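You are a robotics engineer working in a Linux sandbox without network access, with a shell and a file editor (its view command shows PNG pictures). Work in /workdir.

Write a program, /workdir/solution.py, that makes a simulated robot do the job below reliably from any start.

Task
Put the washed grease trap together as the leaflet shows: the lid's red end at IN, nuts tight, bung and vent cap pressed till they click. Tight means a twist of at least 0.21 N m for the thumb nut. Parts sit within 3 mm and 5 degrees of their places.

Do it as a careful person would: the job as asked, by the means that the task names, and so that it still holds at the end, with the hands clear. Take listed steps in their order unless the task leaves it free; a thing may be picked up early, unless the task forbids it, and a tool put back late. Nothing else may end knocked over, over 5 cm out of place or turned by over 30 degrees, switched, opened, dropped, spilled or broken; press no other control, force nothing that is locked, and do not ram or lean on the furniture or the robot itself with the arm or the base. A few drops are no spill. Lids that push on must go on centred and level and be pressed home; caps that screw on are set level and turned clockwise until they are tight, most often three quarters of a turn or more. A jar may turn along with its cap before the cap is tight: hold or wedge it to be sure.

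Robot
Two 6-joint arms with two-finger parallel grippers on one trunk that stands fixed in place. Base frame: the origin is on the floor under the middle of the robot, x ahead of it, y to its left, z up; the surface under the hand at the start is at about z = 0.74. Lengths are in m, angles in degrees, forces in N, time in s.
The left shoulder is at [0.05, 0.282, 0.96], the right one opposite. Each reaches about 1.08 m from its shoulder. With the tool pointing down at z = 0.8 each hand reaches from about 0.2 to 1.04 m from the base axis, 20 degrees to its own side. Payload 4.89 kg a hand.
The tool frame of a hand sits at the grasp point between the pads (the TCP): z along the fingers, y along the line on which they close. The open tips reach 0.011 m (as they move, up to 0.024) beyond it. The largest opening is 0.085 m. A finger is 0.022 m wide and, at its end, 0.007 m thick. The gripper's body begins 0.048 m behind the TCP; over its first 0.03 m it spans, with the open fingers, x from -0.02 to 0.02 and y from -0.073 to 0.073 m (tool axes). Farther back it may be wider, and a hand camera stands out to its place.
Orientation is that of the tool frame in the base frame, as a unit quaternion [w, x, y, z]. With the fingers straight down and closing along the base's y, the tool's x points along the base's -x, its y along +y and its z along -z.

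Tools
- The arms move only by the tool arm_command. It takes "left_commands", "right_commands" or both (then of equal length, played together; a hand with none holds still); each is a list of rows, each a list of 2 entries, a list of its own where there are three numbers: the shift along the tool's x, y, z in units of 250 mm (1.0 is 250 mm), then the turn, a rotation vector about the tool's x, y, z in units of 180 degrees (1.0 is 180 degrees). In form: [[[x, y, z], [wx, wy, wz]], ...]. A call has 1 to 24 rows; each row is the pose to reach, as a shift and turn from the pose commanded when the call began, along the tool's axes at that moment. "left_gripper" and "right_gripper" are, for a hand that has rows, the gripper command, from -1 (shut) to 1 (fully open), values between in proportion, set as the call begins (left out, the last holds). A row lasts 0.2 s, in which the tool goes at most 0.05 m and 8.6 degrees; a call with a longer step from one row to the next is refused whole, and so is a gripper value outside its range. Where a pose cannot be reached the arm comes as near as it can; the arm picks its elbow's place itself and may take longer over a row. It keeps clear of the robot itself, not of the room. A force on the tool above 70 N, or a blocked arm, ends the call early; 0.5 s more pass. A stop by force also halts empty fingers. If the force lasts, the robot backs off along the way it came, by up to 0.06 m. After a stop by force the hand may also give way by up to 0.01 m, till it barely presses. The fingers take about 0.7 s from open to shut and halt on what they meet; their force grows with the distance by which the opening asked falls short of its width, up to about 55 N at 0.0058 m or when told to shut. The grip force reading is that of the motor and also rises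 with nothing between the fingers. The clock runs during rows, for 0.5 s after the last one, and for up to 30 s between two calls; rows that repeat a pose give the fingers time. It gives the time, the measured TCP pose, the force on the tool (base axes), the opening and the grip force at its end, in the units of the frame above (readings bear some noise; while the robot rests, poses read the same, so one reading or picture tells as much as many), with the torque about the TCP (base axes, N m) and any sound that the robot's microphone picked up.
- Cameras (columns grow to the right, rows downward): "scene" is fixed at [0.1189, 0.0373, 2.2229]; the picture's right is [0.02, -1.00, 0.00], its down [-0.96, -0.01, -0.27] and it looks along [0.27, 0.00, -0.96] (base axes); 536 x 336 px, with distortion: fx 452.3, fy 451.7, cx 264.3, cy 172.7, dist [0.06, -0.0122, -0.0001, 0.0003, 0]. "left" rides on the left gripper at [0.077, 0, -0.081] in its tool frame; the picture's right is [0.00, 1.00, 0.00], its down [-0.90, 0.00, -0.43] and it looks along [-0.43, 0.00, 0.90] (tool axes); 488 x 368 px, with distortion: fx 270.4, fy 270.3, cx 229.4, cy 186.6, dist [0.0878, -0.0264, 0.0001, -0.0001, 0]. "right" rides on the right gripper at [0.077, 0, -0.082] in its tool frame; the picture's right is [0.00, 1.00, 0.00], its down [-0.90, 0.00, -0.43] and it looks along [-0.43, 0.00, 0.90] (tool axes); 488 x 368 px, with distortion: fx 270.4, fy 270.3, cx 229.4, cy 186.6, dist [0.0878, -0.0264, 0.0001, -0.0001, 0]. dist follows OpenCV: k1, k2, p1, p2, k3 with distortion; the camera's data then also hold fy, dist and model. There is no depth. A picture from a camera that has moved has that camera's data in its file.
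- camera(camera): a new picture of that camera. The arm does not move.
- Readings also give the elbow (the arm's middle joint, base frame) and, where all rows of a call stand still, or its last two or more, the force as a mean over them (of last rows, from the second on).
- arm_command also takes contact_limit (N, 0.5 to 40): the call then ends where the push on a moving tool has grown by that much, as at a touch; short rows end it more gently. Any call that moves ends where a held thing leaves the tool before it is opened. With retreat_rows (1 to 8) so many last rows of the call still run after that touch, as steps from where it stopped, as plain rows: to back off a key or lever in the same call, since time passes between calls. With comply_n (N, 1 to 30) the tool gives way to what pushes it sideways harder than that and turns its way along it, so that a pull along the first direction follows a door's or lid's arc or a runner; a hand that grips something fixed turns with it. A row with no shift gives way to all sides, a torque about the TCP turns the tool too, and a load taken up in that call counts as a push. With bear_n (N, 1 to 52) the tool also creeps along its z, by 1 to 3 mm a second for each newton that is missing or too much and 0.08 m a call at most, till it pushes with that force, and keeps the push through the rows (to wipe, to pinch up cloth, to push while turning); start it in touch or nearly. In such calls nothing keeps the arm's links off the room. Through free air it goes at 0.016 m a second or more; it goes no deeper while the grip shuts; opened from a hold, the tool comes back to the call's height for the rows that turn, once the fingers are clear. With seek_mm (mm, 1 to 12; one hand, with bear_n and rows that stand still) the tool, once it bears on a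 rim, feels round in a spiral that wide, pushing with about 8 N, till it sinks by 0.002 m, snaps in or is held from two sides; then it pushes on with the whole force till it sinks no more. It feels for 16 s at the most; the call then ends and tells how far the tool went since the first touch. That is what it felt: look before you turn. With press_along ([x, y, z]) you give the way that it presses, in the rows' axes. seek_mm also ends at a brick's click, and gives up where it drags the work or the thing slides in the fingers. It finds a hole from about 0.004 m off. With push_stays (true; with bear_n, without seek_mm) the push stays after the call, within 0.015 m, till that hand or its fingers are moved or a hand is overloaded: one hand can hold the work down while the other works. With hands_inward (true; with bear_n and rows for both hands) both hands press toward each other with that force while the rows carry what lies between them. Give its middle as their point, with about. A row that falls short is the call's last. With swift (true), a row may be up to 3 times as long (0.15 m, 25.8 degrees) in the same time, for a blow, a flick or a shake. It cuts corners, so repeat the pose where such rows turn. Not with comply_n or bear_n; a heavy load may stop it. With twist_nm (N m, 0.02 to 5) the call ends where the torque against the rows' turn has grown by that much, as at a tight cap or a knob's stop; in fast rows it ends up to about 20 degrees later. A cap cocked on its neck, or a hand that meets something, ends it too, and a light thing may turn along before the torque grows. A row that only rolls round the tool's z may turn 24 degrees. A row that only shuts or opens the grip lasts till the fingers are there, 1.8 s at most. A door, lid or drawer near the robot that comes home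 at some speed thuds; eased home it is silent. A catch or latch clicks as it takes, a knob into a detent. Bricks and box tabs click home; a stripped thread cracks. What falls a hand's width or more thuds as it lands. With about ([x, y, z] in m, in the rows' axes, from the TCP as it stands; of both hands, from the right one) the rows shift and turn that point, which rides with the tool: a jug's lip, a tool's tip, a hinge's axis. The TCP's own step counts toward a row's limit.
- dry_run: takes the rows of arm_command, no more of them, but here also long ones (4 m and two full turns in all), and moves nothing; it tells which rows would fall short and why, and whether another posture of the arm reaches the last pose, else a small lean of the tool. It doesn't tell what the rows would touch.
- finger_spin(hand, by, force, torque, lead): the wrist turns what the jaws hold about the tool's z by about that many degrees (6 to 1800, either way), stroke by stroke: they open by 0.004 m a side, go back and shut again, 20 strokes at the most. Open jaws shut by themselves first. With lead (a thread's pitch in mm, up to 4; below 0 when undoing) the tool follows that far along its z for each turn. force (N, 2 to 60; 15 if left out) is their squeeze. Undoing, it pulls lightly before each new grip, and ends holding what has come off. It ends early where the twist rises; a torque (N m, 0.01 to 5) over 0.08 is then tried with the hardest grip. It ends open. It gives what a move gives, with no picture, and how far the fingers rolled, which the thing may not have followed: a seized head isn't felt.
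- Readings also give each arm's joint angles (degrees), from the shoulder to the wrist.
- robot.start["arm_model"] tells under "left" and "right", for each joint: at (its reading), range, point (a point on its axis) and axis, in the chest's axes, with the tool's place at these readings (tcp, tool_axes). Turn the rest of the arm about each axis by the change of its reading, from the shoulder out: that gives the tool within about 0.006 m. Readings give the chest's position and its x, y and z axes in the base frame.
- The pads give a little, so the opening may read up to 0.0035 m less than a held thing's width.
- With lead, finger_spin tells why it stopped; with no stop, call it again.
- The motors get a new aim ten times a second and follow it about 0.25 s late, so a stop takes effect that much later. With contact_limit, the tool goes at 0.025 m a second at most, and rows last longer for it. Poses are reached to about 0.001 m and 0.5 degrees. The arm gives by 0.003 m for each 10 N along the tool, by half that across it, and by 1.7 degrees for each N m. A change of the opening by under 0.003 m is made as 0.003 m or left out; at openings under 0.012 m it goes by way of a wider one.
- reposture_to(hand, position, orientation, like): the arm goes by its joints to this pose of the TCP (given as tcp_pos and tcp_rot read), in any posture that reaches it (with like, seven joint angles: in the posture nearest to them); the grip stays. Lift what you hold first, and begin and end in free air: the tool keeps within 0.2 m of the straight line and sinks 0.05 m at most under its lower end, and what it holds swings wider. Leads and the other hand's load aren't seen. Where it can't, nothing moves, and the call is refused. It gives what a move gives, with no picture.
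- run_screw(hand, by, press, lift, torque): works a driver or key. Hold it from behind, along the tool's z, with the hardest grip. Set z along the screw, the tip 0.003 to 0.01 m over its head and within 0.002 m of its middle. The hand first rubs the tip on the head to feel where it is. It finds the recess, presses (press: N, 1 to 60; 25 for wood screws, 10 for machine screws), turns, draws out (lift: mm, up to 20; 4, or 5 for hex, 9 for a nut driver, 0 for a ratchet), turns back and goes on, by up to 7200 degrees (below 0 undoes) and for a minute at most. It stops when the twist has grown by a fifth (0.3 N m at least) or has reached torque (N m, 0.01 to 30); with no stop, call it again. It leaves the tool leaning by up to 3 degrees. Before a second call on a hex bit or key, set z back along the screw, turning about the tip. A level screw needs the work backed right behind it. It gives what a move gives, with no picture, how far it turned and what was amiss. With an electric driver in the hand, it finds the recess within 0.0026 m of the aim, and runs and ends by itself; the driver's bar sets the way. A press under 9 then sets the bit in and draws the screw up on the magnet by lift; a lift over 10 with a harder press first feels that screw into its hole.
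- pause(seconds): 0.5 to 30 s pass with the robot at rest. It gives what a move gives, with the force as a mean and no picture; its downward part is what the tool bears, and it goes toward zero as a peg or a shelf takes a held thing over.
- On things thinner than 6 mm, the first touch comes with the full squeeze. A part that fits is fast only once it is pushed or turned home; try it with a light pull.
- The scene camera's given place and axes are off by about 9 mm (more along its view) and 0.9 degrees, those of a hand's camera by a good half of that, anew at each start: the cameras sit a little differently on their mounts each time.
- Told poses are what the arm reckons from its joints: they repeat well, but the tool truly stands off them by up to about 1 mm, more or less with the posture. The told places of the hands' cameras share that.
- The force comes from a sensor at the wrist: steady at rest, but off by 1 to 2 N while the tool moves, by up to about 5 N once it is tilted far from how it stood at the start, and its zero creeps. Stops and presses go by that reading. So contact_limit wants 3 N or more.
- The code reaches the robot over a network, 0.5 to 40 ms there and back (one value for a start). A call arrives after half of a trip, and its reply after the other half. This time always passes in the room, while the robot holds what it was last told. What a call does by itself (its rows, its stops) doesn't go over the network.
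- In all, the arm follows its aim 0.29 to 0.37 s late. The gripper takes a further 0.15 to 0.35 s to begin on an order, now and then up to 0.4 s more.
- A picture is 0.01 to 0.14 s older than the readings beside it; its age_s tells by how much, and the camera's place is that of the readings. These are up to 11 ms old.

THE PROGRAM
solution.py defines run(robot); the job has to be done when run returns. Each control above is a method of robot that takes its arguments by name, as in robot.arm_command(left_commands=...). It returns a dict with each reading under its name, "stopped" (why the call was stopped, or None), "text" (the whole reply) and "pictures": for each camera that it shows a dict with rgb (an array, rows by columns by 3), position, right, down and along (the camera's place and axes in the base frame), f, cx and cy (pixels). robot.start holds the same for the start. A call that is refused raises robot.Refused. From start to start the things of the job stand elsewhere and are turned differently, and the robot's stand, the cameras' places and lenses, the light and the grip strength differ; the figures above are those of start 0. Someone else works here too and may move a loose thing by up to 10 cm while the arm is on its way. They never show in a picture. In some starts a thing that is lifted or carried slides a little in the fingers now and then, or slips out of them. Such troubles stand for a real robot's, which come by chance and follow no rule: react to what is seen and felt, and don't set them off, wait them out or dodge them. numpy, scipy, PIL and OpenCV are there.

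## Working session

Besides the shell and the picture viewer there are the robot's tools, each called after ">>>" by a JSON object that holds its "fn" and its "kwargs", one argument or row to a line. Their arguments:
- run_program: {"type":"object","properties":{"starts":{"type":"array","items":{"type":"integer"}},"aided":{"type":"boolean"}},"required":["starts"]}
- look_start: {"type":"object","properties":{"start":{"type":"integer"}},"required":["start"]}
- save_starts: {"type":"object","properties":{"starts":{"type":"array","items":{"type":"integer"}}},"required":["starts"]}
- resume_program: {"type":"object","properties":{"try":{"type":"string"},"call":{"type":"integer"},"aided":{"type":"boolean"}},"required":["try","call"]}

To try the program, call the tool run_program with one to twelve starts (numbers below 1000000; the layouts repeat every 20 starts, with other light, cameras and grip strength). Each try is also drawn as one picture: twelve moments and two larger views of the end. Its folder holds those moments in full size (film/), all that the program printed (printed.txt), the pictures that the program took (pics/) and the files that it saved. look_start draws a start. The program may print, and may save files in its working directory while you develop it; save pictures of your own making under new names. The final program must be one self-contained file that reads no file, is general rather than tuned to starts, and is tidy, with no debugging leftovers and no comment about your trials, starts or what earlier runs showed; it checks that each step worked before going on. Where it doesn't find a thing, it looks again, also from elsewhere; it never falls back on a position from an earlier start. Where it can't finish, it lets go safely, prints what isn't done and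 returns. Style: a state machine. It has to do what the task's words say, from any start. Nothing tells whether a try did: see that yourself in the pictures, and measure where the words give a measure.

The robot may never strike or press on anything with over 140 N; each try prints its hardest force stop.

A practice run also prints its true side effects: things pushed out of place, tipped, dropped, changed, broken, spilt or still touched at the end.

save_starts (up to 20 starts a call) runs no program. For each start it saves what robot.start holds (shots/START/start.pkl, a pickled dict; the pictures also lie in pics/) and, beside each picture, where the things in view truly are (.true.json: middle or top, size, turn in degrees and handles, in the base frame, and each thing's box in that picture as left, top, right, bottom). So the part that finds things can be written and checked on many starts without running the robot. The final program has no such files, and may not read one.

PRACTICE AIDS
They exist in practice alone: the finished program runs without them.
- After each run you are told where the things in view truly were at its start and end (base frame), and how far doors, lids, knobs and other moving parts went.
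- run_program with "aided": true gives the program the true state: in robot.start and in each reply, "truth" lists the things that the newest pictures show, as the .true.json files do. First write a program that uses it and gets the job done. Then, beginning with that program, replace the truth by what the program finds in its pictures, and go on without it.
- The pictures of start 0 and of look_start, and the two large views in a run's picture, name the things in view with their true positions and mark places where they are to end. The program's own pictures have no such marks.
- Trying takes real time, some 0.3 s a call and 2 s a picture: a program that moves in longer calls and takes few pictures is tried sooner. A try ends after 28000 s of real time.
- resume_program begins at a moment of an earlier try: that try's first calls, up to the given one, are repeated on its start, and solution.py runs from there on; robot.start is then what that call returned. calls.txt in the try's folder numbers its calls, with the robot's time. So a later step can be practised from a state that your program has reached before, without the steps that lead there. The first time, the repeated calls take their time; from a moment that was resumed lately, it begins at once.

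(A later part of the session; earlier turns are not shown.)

View /workdir/dev/a.png

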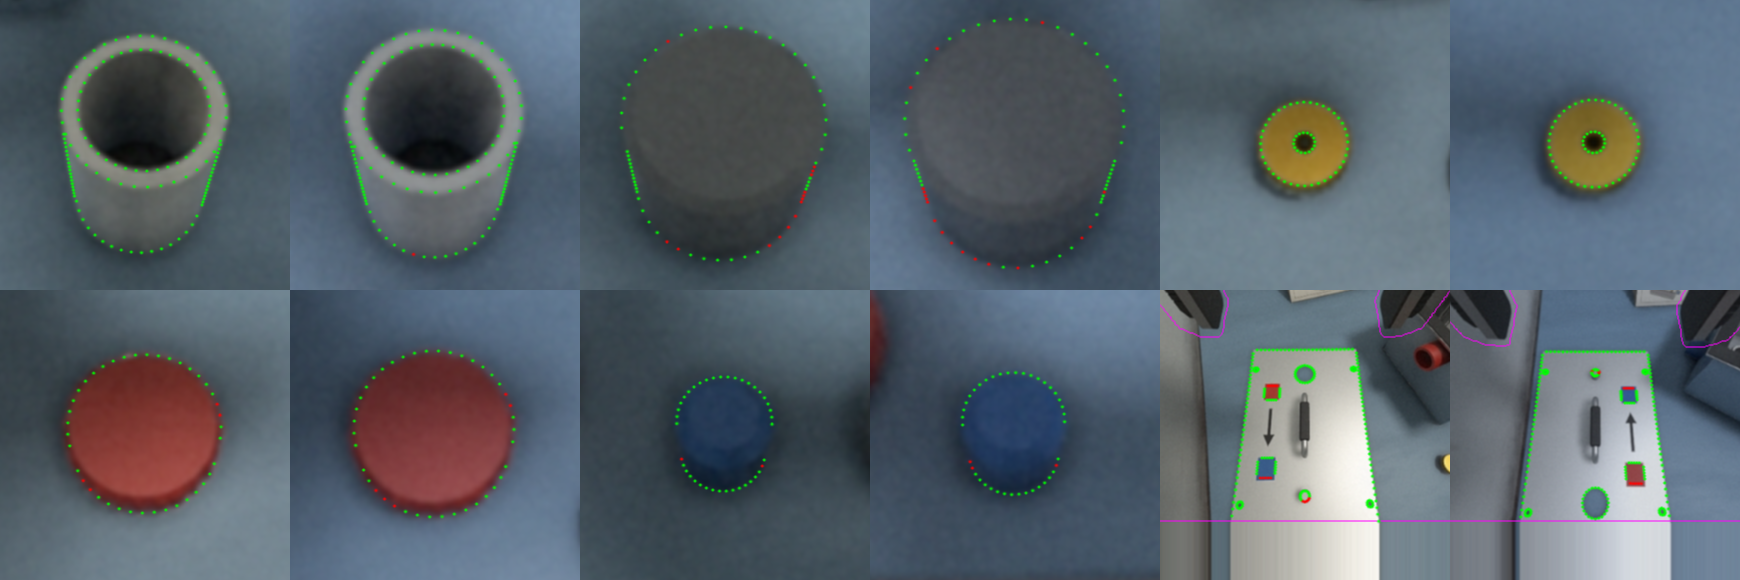

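```bash
cd /workdir && ls && cat src/10_head.py src/20_view.py
```

```text
dev
pics
runs
shots
solution.py
src
start0
"""Puts the grease trap together with two arms and their hand cameras.

The job is a state machine whose states follow the leaflet: standpipe, hood, weir, baffles,
basket, lid, thumb nuts, bung and vent cap. Each part is found by its colour and outline,
picked up, measured in the hand, set in by feel and checked before the next one is begun.
Lengths are in metres and angles in degrees unless a name says otherwise.
"""
import itertools
from dataclasses import dataclass, replace

import cv2
import numpy as np
from scipy import ndimage
from scipy.optimize import least_squares
from scipy.spatial.transform import Rotation

HANDS = ("left", "right")
UP = np.array([0.0, 0.0, 1.0])
TABLE = 0.74


# ---------------------------------------------------------------------------------------------
# Frames
# ---------------------------------------------------------------------------------------------

def rot(axis, degrees):
    return Rotation.from_euler(axis, degrees, degrees=True).as_matrix()


def wrap(degrees):
    return (degrees + 180.0) % 360.0 - 180.0


def unit(v):
    return v / np.maximum(np.linalg.norm(v, axis=-1, keepdims=True), 1e-12)


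class Frame:
    """A rigid placement: origin p and axes R (as columns)."""

    def __init__(self, p=(0.0, 0.0, 0.0), R=None):
        self.p = np.array(p, float)
        self.R = np.eye(3) if R is None else np.array(R, float)

    @classmethod
    def upright(cls, p, yaw=0.0):
        return cls(p, rot("z", yaw))

    def __matmul__(self, other):
        return Frame(self.p + self.R @ other.p, self.R @ other.R)

    def __call__(self, points):
        return np.asarray(points, float) @ self.R.T + self.p

    def local(self, points):
        return (np.asarray(points, float) - self.p) @ self.R

    def inv(self):
        return Frame(-self.p @ self.R, self.R.T)

    def shifted(self, shift):
        return Frame(self.p + shift, self.R)

    def raised(self, height):
        return self.shifted(height * UP)

    def at_height(self, z):
        return self.raised(z - self.p[2])

    def nudged(self, step):
        """This frame moved by a shift and a rotation vector (radians) along its own axes."""
        return self @ Frame(step[:3], Rotation.from_rotvec(step[3:6]).as_matrix())

    @property
    def yaw(self):
        return float(np.degrees(np.arctan2(self.R[1, 0] - self.R[0, 1], self.R[0, 0] + self.R[1, 1])))

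    @property
    def lean(self):
        return float(np.degrees(np.arccos(np.clip(self.R[2, 2], -1.0, 1.0))))


FINGERS_DOWN = Frame(R=np.diag([-1.0, 1.0, -1.0]))
CAMERA_IN_TOOL = Frame((0.077, 0.0, -0.0815), rot("y", -25.5) @ rot("z", 90.0))


def tool_at(p, yaw=0.0, pitch=0.0, roll=0.0):
    """A downward tool at p; a positive pitch swings the fingers away from the camera's side."""
    return Frame(p, rot("z", yaw) @ rot("y", -pitch) @ rot("x", roll)) @ FINGERS_DOWN


def tool_angles(tool):
    """Yaw, pitch and roll of a tool frame, as tool_at takes them."""
    yaw, pitch, roll = Rotation.from_matrix(tool.R @ FINGERS_DOWN.R).as_euler("ZYX", degrees=True)
    return np.array([yaw, -pitch, roll])


# ---------------------------------------------------------------------------------------------
# Pictures and outline fitting
# ---------------------------------------------------------------------------------------------

GAMMA = 2.2
ANY = np.zeros(3)
BRIGHTER = np.full(3, 1.0 / 3.0)
BLUER = np.array([-0.6, 0.0, 0.6])


def log_colour(light):
    return np.log(255.0 * light ** (1.0 / GAMMA) + 12.0)


def box_corners(x, y, z):
    return np.array(list(itertools.product(x, y, z)), float)


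def finger_tip(width):
    """How far the finger tips reach beyond the TCP at this opening."""
    return 0.0245 - 0.0571 + float(np.sqrt(0.0571 ** 2 - (width / 2.0 - 0.0054) ** 2))


def finger_hulls(width):
    """Convex pieces of both fingers and their linkages, in the tool frame."""
    half, tip = width / 2.0, finger_tip(width)
    pad = np.vstack([box_corners((-0.011, 0.011), (half, half + 0.008), (tip - 0.04, tip)),
                     box_corners((-0.011, 0.011), (half + 0.015,), (tip - 0.04, tip - 0.006))])
    linkage = np.vstack([box_corners((-0.014, 0.014), (half, half + 0.034), (tip - 0.046,)),
                         box_corners((-0.014, 0.014), (half, half + 0.016), (tip - 0.037,)),
                         box_corners((-0.02, 0.02), (min(half, 0.012), 0.064 + 0.3 * half), (-0.075,))])
    return [piece * (1.0, side, 1.0) for piece in (pad, linkage) for side in (1.0, -1.0)]


class View:
    """One picture of a hand camera. `mount` is the camera's error, shared by all views of an arm."""

    def __init__(self, picture, mount, tool, width):
        self.told = self.told_place(picture)
        self.mount, self.tool, self.width = mount, tool, width
        self.focal = np.array([picture["f"], picture.get("fy", picture["f"])])
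        self.centre = np.array([picture["cx"], picture["cy"]]) - 0.5
        self.distortion = np.array(picture.get("dist", np.zeros(5)), float)
        self.light = cv2.GaussianBlur((np.asarray(picture["rgb"], np.float32) / 255.0) ** GAMMA, (0, 0), 0.6)
        self.free = np.zeros(self.light.shape[:2], np.uint8)
        self.free[3:-3, 3:-3] = 1
        for piece in finger_hulls(width):
            self.hide(tool(piece), 3 if mount.any() else 22)

    @staticmethod
    def told_place(picture):
        u, _, vt = np.linalg.svd(np.array([picture["right"], picture["down"], picture["along"]]).T)
        return Frame(picture["position"], u @ vt)

    @property
    def camera(self):
        return self.told.nudged(self.mount)

    def project(self, points, camera=None):
        q = (camera or self.camera).local(points)
        depth = np.maximum(q[..., 2], 1e-3)
        x, y = q[..., 0] / depth, q[..., 1] / depth
        r2 = np.minimum(x * x + y * y, 2.2)
        k1, k2, p1, p2, k3 = self.distortion
        gain = 1.0 + r2 * (k1 + r2 * (k2 + r2 * k3))
        bent = np.stack([x * (gain + 2.0 * p1 * y + 2.0 * p2 * x) + p2 * r2,
                         y * (gain + 2.0 * p2 * x + 2.0 * p1 * y) + p1 * r2], axis=-1)
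        return np.clip(bent * self.focal + self.centre, -5000.0, 5000.0)

    def hide(self, corners, margin=3):
        """Takes the picture of a convex body out of the pixels that count."""
        pairs = np.array(list(itertools.combinations(range(len(corners)), 2)))
        shares = np.linspace(0.0, 1.0, 5)[:, None, None]
        points = (corners[pairs[:, 0]] * shares + corners[pairs[:, 1]] * (1.0 - shares)).reshape(-1, 3)
        points = points[self.camera.local(points)[:, 2] > 0.01]
        if len(points) > 2:
            hull = cv2.convexHull(np.round(self.project(points)).astype(np.int32))
            cv2.fillConvexPoly(self.free, hull, 0)
            cv2.polylines(self.free, [hull], True, 0, 2 * margin)

    @staticmethod
    def lookup(image, pixels, interpolation=cv2.INTER_LINEAR):
        flat = pixels.reshape(-1, 2).astype(np.float32)
        padded = np.pad(flat, ((0, -len(flat) % 256 + 256), (0, 0))).reshape(-1, 256, 2)
        values = cv2.remap(image, padded, None, interpolation)
        return values.reshape((-1,) + image.shape[2:])[:len(flat)].reshape(pixels.shape[:-1] + image.shape[2:])

    def open_at(self, pixels):
        return self.lookup(self.free, pixels, cv2.INTER_NEAREST) > 0

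    def colours(self, points):
        """The logarithmic colours at these points, and which of them are in sight."""
        pixels = self.project(points)
        return log_colour(self.lookup(self.light, pixels)), self.open_at(pixels)


@dataclass
class Outline:
    """Sample points on the edges of a body, with the edges' direction and the way out of the face.

    `key` tells how the colour changes outward across the edge; it is zero where any change will do.
    """
    points: np.ndarray
    along: np.ndarray
    outward: np.ndarray
    key: np.ndarray

    def __add__(self, other):
        return Outline(*(np.concatenate([a, b]) for a, b in zip(vars(self).values(), vars(other).values())))

    def __getitem__(self, keep):
        return Outline(*(a[keep] for a in vars(self).values()))

    def facing(self, eye):
        """Which samples belong to a wall that the eye sees from outside."""
        return ((eye - self.points) * self.outward).sum(axis=1) > 0.0

    def placed(self, frame):
        return Outline(frame(self.points), self.along @ frame.R.T, self.outward @ frame.R.T, self.key)


def joined(outlines):
    return sum(outlines[1:], outlines[0])


def line(start, end, outward, key=ANY, step=0.004):
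    start, end = np.array(start, float), np.array(end, float)
    count = max(2, round(np.linalg.norm(end - start) / step))
    shares = (np.arange(count)[:, None] + 0.5) / count
    return Outline(start + shares * (end - start), np.tile(unit(end - start), (count, 1)),
                   np.tile(np.array(outward, float), (count, 1)), np.tile(key, (count, 1)))


def rectangle(centre, half_x, half_y, key=ANY, step=0.004, corner=0.002):
    centre = np.array(centre, float)
    sides = []
    for out, depth, reach in (((1, 0, 0), half_x, half_y), ((0, 1, 0), half_y, half_x)):
        for way in (np.array(out, float), -np.array(out, float)):
            span = np.cross(UP, way) * (reach - corner)
            sides.append(line(centre + way * depth - span, centre + way * depth + span, way, key, step))
    return joined(sides)


def circle(centre, radius, key=ANY, count=40):
    angles = np.arange(count) * 2.0 * np.pi / count
    outward = np.stack([np.cos(angles), np.sin(angles), np.zeros(count)], axis=1)
    return Outline(np.array(centre) + radius * outward, np.cross(UP, outward), outward, np.tile(key, (count, 1)))


def flanks(eye, radius, low, high, centre=(0.0, 0.0), key=ANY, step=0.003):
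    """The two straight edges that an upright cylinder shows to the eye; none when seen from above."""
    axis = np.array([centre[0], centre[1], 0.0])
    toward = (eye - axis) * (1.0, 1.0, 0.0)
    share = radius / max(np.linalg.norm(toward), 1e-6)
    sides = []
    for side in (1.0, -1.0):
        out = unit(toward) * min(share, 1.0) + side * np.cross(UP, unit(toward)) * np.sqrt(max(1.0 - share ** 2, 0.0))
        sides.append(line(axis + radius * out + low * UP, axis + radius * out + high * UP, out, key, step))
    both = joined(sides)
    return both[np.full(len(both.key), share < 0.7)]


@dataclass
class Match:
    """Where the edges of an outline were found in one view."""
    view: View
    points: np.ndarray
    normals: np.ndarray
    found: np.ndarray
    weights: np.ndarray

    def misses(self, frame, camera=None):
        return ((self.view.project(frame(self.points), camera) - self.found) * self.normals).sum(axis=1)


def edge_pixels(view, outline):
    """Pixels of an outline given in the base frame, with the picture's normals pointing outward."""
    pixels = view.project(outline.points)
    along = unit(view.project(outline.points + 1e-4 * outline.along) - pixels)
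    normals = along[..., ::-1] * (1.0, -1.0)
    outward = view.project(outline.points + 1e-4 * outline.outward) - pixels
    return pixels, normals * np.where((normals * outward).sum(axis=-1, keepdims=True) < 0.0, -1.0, 1.0)


def contrast(change, key):
    """How strongly the logarithm of the colour changes in the way that the key asks for."""
    return np.where(key.any(axis=-1), (change * key).sum(axis=-1), np.sqrt((change ** 2).mean(axis=-1)))


def match(view, shape, frame, reach):
    """Looks for each edge sample within `reach` pixels across the edge."""
    outline = shape(frame.local(view.camera.p))
    pixels, normals = edge_pixels(view, outline.placed(frame))
    seen = view.open_at(pixels) & view.open_at(pixels + 2.0 * normals) & view.open_at(pixels - 2.0 * normals)
    outline, pixels, normals = outline[seen], pixels[seen], normals[seen]
    offsets = np.arange(-reach - 2.75, reach + 2.8, 0.5)
    spots = pixels[:, None] + offsets[:, None] * normals[:, None]
    sideways = normals[:, None, ::-1] * (1.0, -1.0)
    light = sum(view.lookup(view.light, spots + k * sideways) for k in (-1.4, 0.0, 1.4)) / 3.0
    tone = log_colour(light)
    offsets, rise = offsets[:-3] + 0.75, light[:, 3:] - light[:, :-3]
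    strength = np.maximum(contrast(tone[:, 3:] - tone[:, :-3], outline.key[:, None]), 0.0)
    peak = (strength == ndimage.maximum_filter1d(strength, 3, axis=1)) & view.open_at(spots[:, 1:-2])
    merit = peak * np.sqrt(strength) * np.exp(-0.5 * (offsets / (0.8 * reach)) ** 2) * (np.abs(offsets) <= reach)
    row, chosen = np.arange(len(pixels)), np.clip(merit.argmax(axis=1), 3, len(offsets) - 4)
    weights = np.clip((strength[row, chosen] - 0.02) / 0.05, 0.0, 1.0) * (merit[row, chosen] > 0.0)
    slope = (rise * rise[row, chosen][:, None]).sum(axis=-1)
    best = np.where(np.abs(np.arange(len(offsets)) - chosen[:, None]) <= 2, slope, -1.0).argmax(axis=1)
    before, at, after = slope[row, best - 1], slope[row, best], slope[row, best + 1]
    offset = offsets[best] + 0.25 * np.clip((after - before) / np.maximum(2.0 * at - before - after, 1e-12), -1.0, 1.0)
    return Match(view, outline.points, normals, pixels + offset[:, None] * normals, weights)


@dataclass
class Fit:
    """A body's fitted frame; `score` is the share of its visible edge samples that lie on an edge."""
    frame: Frame
    score: float
    count: int


def leeway(x=0.0, y=0.0, z=0.0, roll=0.0, pitch=0.0, yaw=0.0):
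    """How far a fit may take a frame from where it begins, along and about its own axes."""
    return np.array([x, y, z, *np.radians([roll, pitch, yaw])])


def fit(views, shape, frame, freedom, reaches=(8, 5, 3, 2, 2), mount_freedom=None):
    """Fits a shape to the views' edges. With `mount_freedom` the camera's mount error is fitted too."""
    free = freedom > 0.0
    scale = freedom[free] if mount_freedom is None else np.r_[freedom[free], mount_freedom]
    values = np.zeros(len(scale))
    if mount_freedom is not None:
        values[-6:] = views[0].mount / mount_freedom

    def placed(values):
        step = np.zeros(6)
        step[free] = (values * scale)[:free.sum()]
        return frame.nudged(step)

    def misses(values, matches):
        body = placed(values)
        return np.concatenate([m.misses(body, None if mount_freedom is None
                                        else m.view.told.nudged(values[-6:] * mount_freedom)) for m in matches])

    for reach in reaches:
        matches = [match(view, shape, placed(values), reach) for view in views]
        weights = np.concatenate([m.weights for m in matches])
        if weights.sum() < 6.0:
            return Fit(frame, 0.0, len(weights))
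        now = misses(values, matches)
        jacobian = np.stack([(misses(values + 1e-3 * e, matches) - now) / 1e-3 for e in np.eye(len(values))], axis=1)
        step = np.zeros(len(values))
        for width in np.geomspace(reach, 0.2 * reach, 8):
            trust = weights / (1.0 + ((now + jacobian @ step) / width) ** 2) ** 2 / (0.4 * reach) ** 2
            step = -np.linalg.solve((jacobian.T * trust) @ jacobian + np.eye(len(values)),
                                    (jacobian.T * trust) @ now + values)
        values = values + step
        if mount_freedom is not None:
            views[0].mount[:] = values[-6:] * mount_freedom
    on_edge = weights * (np.abs(misses(values, matches)) < 1.0)
    return Fit(placed(values), float(on_edge.mean()), len(weights))
```

```bash
cd /workdir && cat src/50_arm.py && cat dev/build.sh dev/common.py dev/cal.py dev/h_collect.py dev/t5.py
```

```text
# ---------------------------------------------------------------------------------------------
# Arms
# ---------------------------------------------------------------------------------------------

FULL_OPEN = 0.085
ROW_SHIFT, ROW_TURN, ROWS_PER_CALL = 0.045, 8.0, 24


class Setback(Exception):
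    """A step did not go as planned; the state machine decides how to go on."""


class Chain:
    """The kinematics of one arm, to judge reach before moving."""

    def __init__(self, model, chest):
        used = [i for i, (low, high) in enumerate(model["range"]) if high > low]
        self.rest = np.array(model["at"])[used]
        self.range = np.array(model["range"])[used]
        self.points = chest(np.array(model["point"])[used])
        self.axes = unit(np.array(model["axis"])[used]) @ chest.R.T
        self.tool = chest @ Frame(model["tcp"], np.array(model["tool_axes"]).T)
        self.base = self.points[0]
        self.offset = float((self.tool.p - self.base) @ self.axes[1])
        self.wrist_length = float((self.tool.p - self.points[4]) @ self.tool.R[:, 2])
        self.rest_heading = self.heading(self.tool)

    def heading(self, tool):
        """The direction in which the arm points from its base when the tool stands so."""
        dx, dy = (tool.p - self.wrist_length * tool.R[:, 2] - self.base)[:2]
        side = np.clip(self.offset / max(np.hypot(dx, dy), 1e-6), -1.0, 1.0)
        return float(np.degrees(np.arctan2(dy, dx) - np.arcsin(side)))

    def forward(self, joints):
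        turns = Rotation.from_rotvec(self.axes * np.radians(joints - self.rest)[:, None]).as_matrix()
        link, points, axes = Frame(), [], []
        for turn, point, axis in zip(turns, self.points, self.axes):
            points.append(link(point))
            axes.append(link.R @ axis)
            link = link @ Frame(point - turn @ point, turn)
        return link @ self.tool, np.array(points), np.array(axes)

    def solve(self, tool):
        """Joint angles for this tool frame in the arm's usual posture, or None."""
        joints = self.rest.copy()
        swing = self.heading(tool) - self.rest_heading
        joints[0] += swing * np.sign(self.axes[0, 2])
        joints[5] += wrap(tool_angles(tool)[0] - tool_angles(self.tool)[0] - swing) * np.sign(self.axes[5, 2])
        for _ in range(25):
            now, points, axes = self.forward(joints)
            error = np.r_[tool.p - now.p, Rotation.from_matrix(tool.R @ now.R.T).as_rotvec()]
            if np.abs(error).max() < 5e-4:
                joints[5] = wrap(joints[5])
                return joints
            jacobian = np.vstack([np.cross(axes, now.p - points).T, axes.T])
            step = np.linalg.solve(jacobian.T @ jacobian + 1e-5 * np.eye(6), jacobian.T @ error)
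            joints += np.degrees(step) * min(1.0, 0.5 / np.abs(step).max())
            joints[2] = max(joints[2], self.range[2, 0])
        return None

    def margin(self, tool):
        """How many degrees the nearest joint is from its end or from a stretched or aligned posture."""
        joints = self.solve(tool)
        if joints is None:
            return -1.0
        to_end = np.minimum(joints - self.range[:, 0], self.range[:, 1] - joints)
        to_end[2] = min(to_end[2], joints[2] - 12.0)
        to_end[4] = min(joints[4] - 25.0, 155.0 - joints[4])
        return float(to_end.min())


class Arm:
    """One arm with its gripper and camera. `tool` is the pose that it was last told to hold."""

    def __init__(self, robot, name, chest):
        self.robot, self.name = robot, name
        self.chain = Chain(robot.start["arm_model"][name], chest)
        self.reading = robot.start
        self.tool = self.measured
        self.mount = np.zeros(6)

    @property
    def measured(self):
        w, x, y, z = self.reading[f"{self.name}_tcp_rot"]
        return Frame(self.reading[f"{self.name}_tcp_pos"], Rotation.from_quat([x, y, z, w]).as_matrix())

    @property
    def width(self):
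        return self.reading[f"{self.name}_width"]

    @property
    def force(self):
        return np.array(self.reading[f"{self.name}_contact_force"])

    @property
    def torque(self):
        return np.array(self.reading[f"{self.name}_wrist_torque"])

    def path(self, start, goal, step=ROW_SHIFT, turn=ROW_TURN):
        """Poses along a straight line that turn the way the wrist has room for."""
        ends = []
        for tool in (start, goal):
            angles = tool_angles(tool)
            heading = self.chain.heading(tool)
            angles[0] = heading + wrap(angles[0] - heading)
            ends.append(angles)
        change = ends[1] - ends[0]
        if abs(wrap(change[0])) < 3.0:
            change[0] = wrap(change[0])
        count = int(np.ceil(max(np.linalg.norm(goal.p - start.p) / step, np.linalg.norm(change) / turn, 1.0)))
        return [tool_at(start.p + (goal.p - start.p) * k / count, *(ends[0] + change * k / count))
                for k in range(1, count + 1)]

    def rows(self, poses):
        steps = [self.tool.inv() @ pose for pose in poses]
        return [[(step.p / 0.25).tolist(), (Rotation.from_matrix(step.R).as_rotvec() / np.pi).tolist()]
                for step in steps]

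    def follow(self, poses, opening=None, **options):
        """Plays the poses; returns why the arm stopped early, or None."""
        if opening is not None:
            options[f"{self.name}_gripper"] = float(np.clip(2.0 * opening / FULL_OPEN - 1.0, -1.0, 1.0))
        for first in range(0, len(poses), ROWS_PER_CALL):
            part = poses[first:first + ROWS_PER_CALL]
            self.reading = self.robot.arm_command(**{f"{self.name}_commands": self.rows(part)}, **options)
            self.tool = part[-1]
            if self.reading["stopped"] or np.linalg.norm(self.measured.p - self.tool.p) > 0.008 \
                    or {"bear_n", "comply_n"} & options.keys():
                self.tool = self.measured
            if self.reading["stopped"]:
                return self.reading["stopped"]
        return None

    def move(self, *goals, step=ROW_SHIFT, turn=ROW_TURN, settle=0, **options):
        poses = [self.tool]
        for goal in goals:
            poses += self.path(poses[-1], goal, step, turn)
        return self.follow(poses[1:] + [poses[-1]] * settle, **options)

    def look(self):
        """A picture from where the hand stands still."""
        picture = self.robot.camera(camera=self.name)["pictures"][self.name]
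        view = View(picture, self.mount, self.width)
        self.tool = view.tool
        return view


#!/bin/bash
cd /workdir; cat src/*.py > solution.py; cp solution.py dev/core.py
[ -n "$1" ] && cat dev/h_$1.py >> solution.py
python3 -c "import ast;ast.parse(open('solution.py').read())"
import sys,glob,pickle
sys.path.insert(0,'/workdir/dev')
from core import *
def datasets(only=None):
    for f in sorted(glob.glob('/workdir/runs/00[45]_*/data.pkl')):
        s=int(f.split('start')[1].split('/')[0])
        if only and s not in only: continue
        yield s,pickle.load(open(f,'rb'))
def meas(e):
    w,x,y,z=e['rot']; return Frame(e['tcp'],Rotation.from_quat([x,y,z,w]).as_matrix())
def told_mount(D,h):
    ms=[meas(e).inv()@View.told_place(e['pic']) for e in D['data'] if e['hand']==h]
    return Frame(np.mean([m.p for m in ms],0),Rotation.from_matrix([m.R for m in ms]).mean().as_matrix()),ms
def views(D,mounts,tag,hand=None):
    out=[]
    for e in D['data']:
        if (e['tag']==tag or e['tag'].startswith(tag+'#')) and hand in(None,e['hand']):
            tm=D.setdefault('tm'+e['hand'],None) or told_mount(D,e['hand'])[0]; D['tm'+e['hand']]=tm
            v=View(e['pic'],mounts[e['hand']],View.told_place(e['pic'])@tm.inv(),e['width']); v.e=e; out.append(v)
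    return out
def true(D,name,k=0):
    t=D['truth'][name][k]; return Frame.upright(t['centre'][:2]+[TABLE],t['yaw'])
def draw(v,items,sc=2,crop=None,showmask=True):
    im=cv2.resize(np.clip(255*v.light**0.38,0,255).astype(np.uint8),None,fx=sc,fy=sc,interpolation=cv2.INTER_CUBIC)
    if showmask:
        c,_=cv2.findContours(cv2.resize(v.free,None,fx=sc,fy=sc,interpolation=0),cv2.RETR_LIST,1); cv2.drawContours(im,c,-1,(255,0,255),1)
    allp=[]
    for shape,frame in items:
        m=match(v,shape,frame,2); uv=v.project(frame(m.points)); ok=(abs(m.misses(frame))<1)&(m.weights>0.3); allp.append(uv)
        for p,o in zip(uv,ok): cv2.circle(im,tuple(np.round(((p+.5)*sc-.5)*16).astype(int)),14,(0,255,0) if o else (255,0,0),-1,cv2.LINE_AA,4)
    if crop:
        P=np.vstack(allp); c=((P.min(0)+P.max(0))/2*sc) if len(P) else np.array(im.shape[1::-1])/2
        im=cv2.getRectSubPix(im,crop,tuple(map(float,np.round(c))))
    return im[::-1,::-1].copy()
def sheet(ims,cols,out='/workdir/dev/a.png'):
    ims=list(ims)
    while len(ims)%cols: ims.append(ims[0]*0)
    cv2.imwrite(out,np.vstack([np.hstack(ims[k:k+cols]) for k in range(0,len(ims),cols)])[...,::-1])
np.set_printoptions(precision=2,suppress=True,linewidth=170)
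from common import *
def tank_shape(eye):
    o=rectangle((0,0,0.1425),0.1536,0.1018,BRIGHTER,0.006); o.points[o.facing(eye),2]-=0.001
    c=circle((0.095,0,0.0553),0.0107,BRIGHTER,24)
    X=c.points+(eye-c.points)*((0.14-c.points[:,2])/(eye[2]-c.points[:,2]))[:,None]
    return o+c[(abs(X[:,0])<.13)&(abs(X[:,1])<.07)]
if __name__=='__main__':
    M={}
    for s,D in datasets():
        mounts={h:np.zeros(6) for h in HANDS}; M[s]=mounts
        for h in HANDS:
            T=true(D,'grease trap tank')
            for r in ((12,8,5,3),(3,2,2)):
                V=views(D,mounts,'calib',h)+views(D,mounts,'survey',h)
                T=fit(V,tank_shape,T,leeway(.01,.01,0,0,0,2),r,leeway(.006,.006,.01,.7,.7,.7)).frame
            mounts['T'+h]=T
    pickle.dump(M,open('mounts.pkl','wb'))

def run(robot):
    import pickle
    chest=Frame(robot.start['chest position'],np.array(robot.start['chest axes']).T)
    A={h:Arm(robot,h,chest) for h in HANDS}
    T={}
    def note(tr):
        for t in tr:
            L=T.setdefault(t['name'],[])
            if not any(np.linalg.norm(np.array(t['centre'])-u['centre'])<0.01 for u in L): L.append(t)
    note(robot.start['truth'])
    data=[]
    def shot(a,tag,tool,**kw):
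        if a.chain.margin(tool)<3: print('unreachable',tag); return False
        hi=max(1.06,a.tool.p[2]); way=[]
        if a.tool.p[2]<1.05: way.append(a.tool.at_height(1.06))
        if tool.p[2]<1.05: way.append(tool.at_height(1.06))
        if any(a.chain.margin(w)<0 for w in way): print('unreachable way',tag); return False
        st=a.move(*way,tool,settle=2,**kw)
        if st: print('STOP',tag,st)
        r=robot.camera(camera=a.name); note(r['truth'])
        data.append(dict(tag=tag,hand=a.name,pic=r['pictures'][a.name],width=a.width,tcp=a.reading[a.name+'_tcp_pos'],rot=a.reading[a.name+'_tcp_rot'],truth=r['truth']))
        e=np.linalg.norm(a.measured.p-tool.p)
        if e>0.003: print('short',tag,e,a.reading['text'][-300:])
        a.tool=View(r['pictures'][a.name],None,None).tool
        return True
    def cam(c,yaw,pitch):
        t=tool_at((0,0,0),yaw,pitch); return t.shifted(np.array(c)-t(CAMERA_IN_TOOL.p))
    def aim(target,dist,yaw,pitch,off=13):
        t=tool_at((0,0,0),yaw,pitch); d=t.R@np.array([-np.sin(np.radians(off)),0,np.cos(np.radians(off))])
        return cam(np.array(target)-d*dist,yaw,pitch)
    park={'left':tool_at((0.30,0.42,1.2)),'right':tool_at((0.30,-0.45,1.2))}
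    L,R=A['left'],A['right']
    R.move(R.tool.at_height(1.15),park['right'])
    shot(L,'survey',cam((0.52,0.25,1.33),0,0)); shot(L,'survey',cam((0.42,0.25,1.36),0,-15))
    tk=T['grease trap tank'][0]; tc=np.array(tk['centre'][:2]+[0.88])
    def calib(a):
        hd=a.chain.heading(tool_at(tc))
        for dyaw,d in((-75,0.27),(0,0.26),(75,0.27)):
            for lean in (0,10,20,30,40):
                t=aim(tc,d+lean*0.002,hd+dyaw,-5)
                k=rot('z',hd)@rot('y',-lean)@rot('z',-hd)
                t=Frame(tc+k@(t.p-tc),k@t.R)
                if a.chain.margin(t)>8: shot(a,'calib',t); break
            else: print('no calib',a.name,dyaw)
    calib(L)
    def hover(a,name,k,top,h,yaws,tag=None,pitch=0):
        t=T[name][k]; p=np.array(t['centre'][:2]+[top+h])
        for y in yaws:
            if shot(a,(tag or name)+f'#{k}',tool_at(p,y,pitch)): return
    ld=T['grease trap lid'][0]; y=wrap(2*ld['yaw'])/2
    shot(L,'lid',aim(ld['centre'],0.36,y,0)); hover(L,'grease trap lid',0,0.789,0.08,[y])
    for k in range(4): hover(L,'thumb nut',k,0.756,0.15,[0])
    hover(L,'inspection bung',0,0.761,0.15,[0])
    L.move(L.tool.at_height(1.1),park['left'])
    shot(R,'survey',cam((0.42,-0.15,1.36),0,-15)); shot(R,'survey',cam((0.52,-0.15,1.33),0,0))
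    calib(R)
    hover(R,'vent cap',0,0.765,0.12,[0]); hover(R,'standpipe',0,0.804,0.1,[0]); hover(R,'pipe hood',0,0.788,0.1,[0])
    b=T['scrap basket'][0]; y=wrap(2*(b['yaw']+90))/2; hover(R,'scrap basket',0,0.835,0.08,[y])
    w=T['weir plate'][0]; y=wrap(2*(w['yaw']+90))/2
    c=np.array(T['baffle holder'][0]['centre'][:2]+[0.85])
    shot(R,'rack',aim(c,0.27,y,0)); shot(R,'rackside',aim(c,0.29,y+90,15));shot(R,'rackside',aim(c,0.29,y-90,15))
    shot(R,'rackdiag',aim(c,0.29,y+45,10))
    hover(R,'weir plate',0,0.876,0.06,[y])
    R.move(R.tool.at_height(1.1))
    pickle.dump(dict(data=data,truth=T),open('data.pkl','wb'))
from ba import *
M=pickle.load(open('mounts.pkl','rb'))
def far(o,eye): return o[~o.facing(eye)]
def near(o,eye): return o[o.facing(eye)]
def mk(n,d):
    def sh(eye):
        if n=='standpipe': return circle((0,0,.064),d['pR'],-BRIGHTER)+circle((0,0,.064),d['pr'],BRIGHTER)+near(circle((0,0,0),d['pb'],BLUER),eye)+flanks(eye,d['pf'],.004,.058,key=BLUER)
        if n=='pipe hood': return far(circle((0,0,d['hz']),d['hR'],BLUER),eye)+near(circle((0,0,0),d['hb'],BLUER),eye)+flanks(eye,d['hf'],.004,.04,key=BLUER)
        if n=='thumb nut': return far(circle((0,0,.016),d['nR'],BLUER),eye)+circle((0,0,.016),d['nr'],BRIGHTER,16)+near(circle((0,0,d['nz']),d['nR'],BLUER),eye)
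        if n=='inspection bung': return far(circle((0,0,.021),d['bR'],BLUER),eye)+near(circle((0,0,d['bz']),d['bR'],BLUER),eye)
        if n=='vent cap': return far(circle((0,0,d['cz']),d['cR'],-BLUER),eye)+near(circle((0,0,0),d['cb'],-BLUER),eye)
        if n=='grease trap lid':
            z=d['lz']; o=joined([line((-.15,s*d['ly'],z),(.15,s*d['ly'],z),(0,s,0),BLUER,.008) for s in(1,-1)]+[line((s*d['lx'],-.1,z),(s*d['lx'],.1,z),(s,0,0),BLUER,.008) for s in(1,-1)])
            for sx,k in((-1,BLUER),(1,-BLUER)):
                c=np.array([d['qx%d'%sx],d['qy'],z]); h=d['qh']
                for w in np.array([(1,0,0),(-1,0,0),(0,1,0),(0,-1,0)],float):
                    t=np.cross(UP,w)*.01; o=o+line(c+w*h-t,c+w*h+t,w,k)
                for sy in(1,-1): o=o+circle((sx*d['ox'],sy*d['oy'],z),d['or'],BRIGHTER,10)
            return o+circle((d['ux'],0,z),d['ur'],-BLUER,24)+circle((d['vx'],0,d['vz']),d['vr'],ANY,16)
    return sh
dims=dict(pR=.02,pr=.016,pb=.02,pf=.02,hz=.046,hR=.025,hb=.024,hf=.0245,nR=.0135,nr=.003,nz=.006,bR=.0235,bz=.009,cz=.021,cR=.013,cb=.012,lz=.003,lx=.155,ly=.103,qy=-.061,qh=.014,ox=.11,oy=.094,ux=-.1,ur=.018,vx=.1,vz=.018,vr=.007)
dims.update({'qx-1':-.064,'qx1':.064,'or':.004})
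units=[];ims=[]
for s,D in datasets():
    for h in HANDS:
        U=dict(views=[],frames={},s=s,h=h)
        for n in ['standpipe','pipe hood','thumb nut','inspection bung','vent cap','grease trap lid']:
            V=views(D,M[s],n,h)[:1]+(views(D,M[s],'lid',h) if 'lid' in n else [])
            if not V: continue
            f=fit(V,mk(n,dims),true(D,n),leeway(.003,.003,0,0,0,1 if 'lid' in n else 0),(4,3,2))
            for v in V: v.objs=[n]
            U['views']+=V; U['frames'][n]=f.frame
        units.append(U)
import ba
src=open('ba.py').read().replace('[.006]*3,np.radians([.7]*3)','[1e-7]*6').replace('x0[:6]=m0;','')
exec(src)
dims=gba(units,mk,dims,{},iters=(3,2,2),extra=False)
for n in ['standpipe','pipe hood','thumb nut','inspection bung','vent cap','grease trap lid']:
    e=[];sc=[]
    for U in units:
        if n in U['frames']:
            D=dict(datasets([U['s']]))[U['s']]; e.append(U['frames'][n].p-true(D,n).p)
            V=[v for v in U['views'] if n in v.objs]; sc.append(fit(V,mk(n,dims),U['frames'][n],leeway(.001,.001),(2,)).score)
            if U['s'] in(0,35): ims.append(draw(V[-1],[(mk(n,dims),U['frames'][n])],3 if 'lid' not in n else .8,(290,290)))
    print(n,np.mean(e,0)*1e3,np.std(e,0)*1e3,np.array(sc))
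sheet(ims,6)
```

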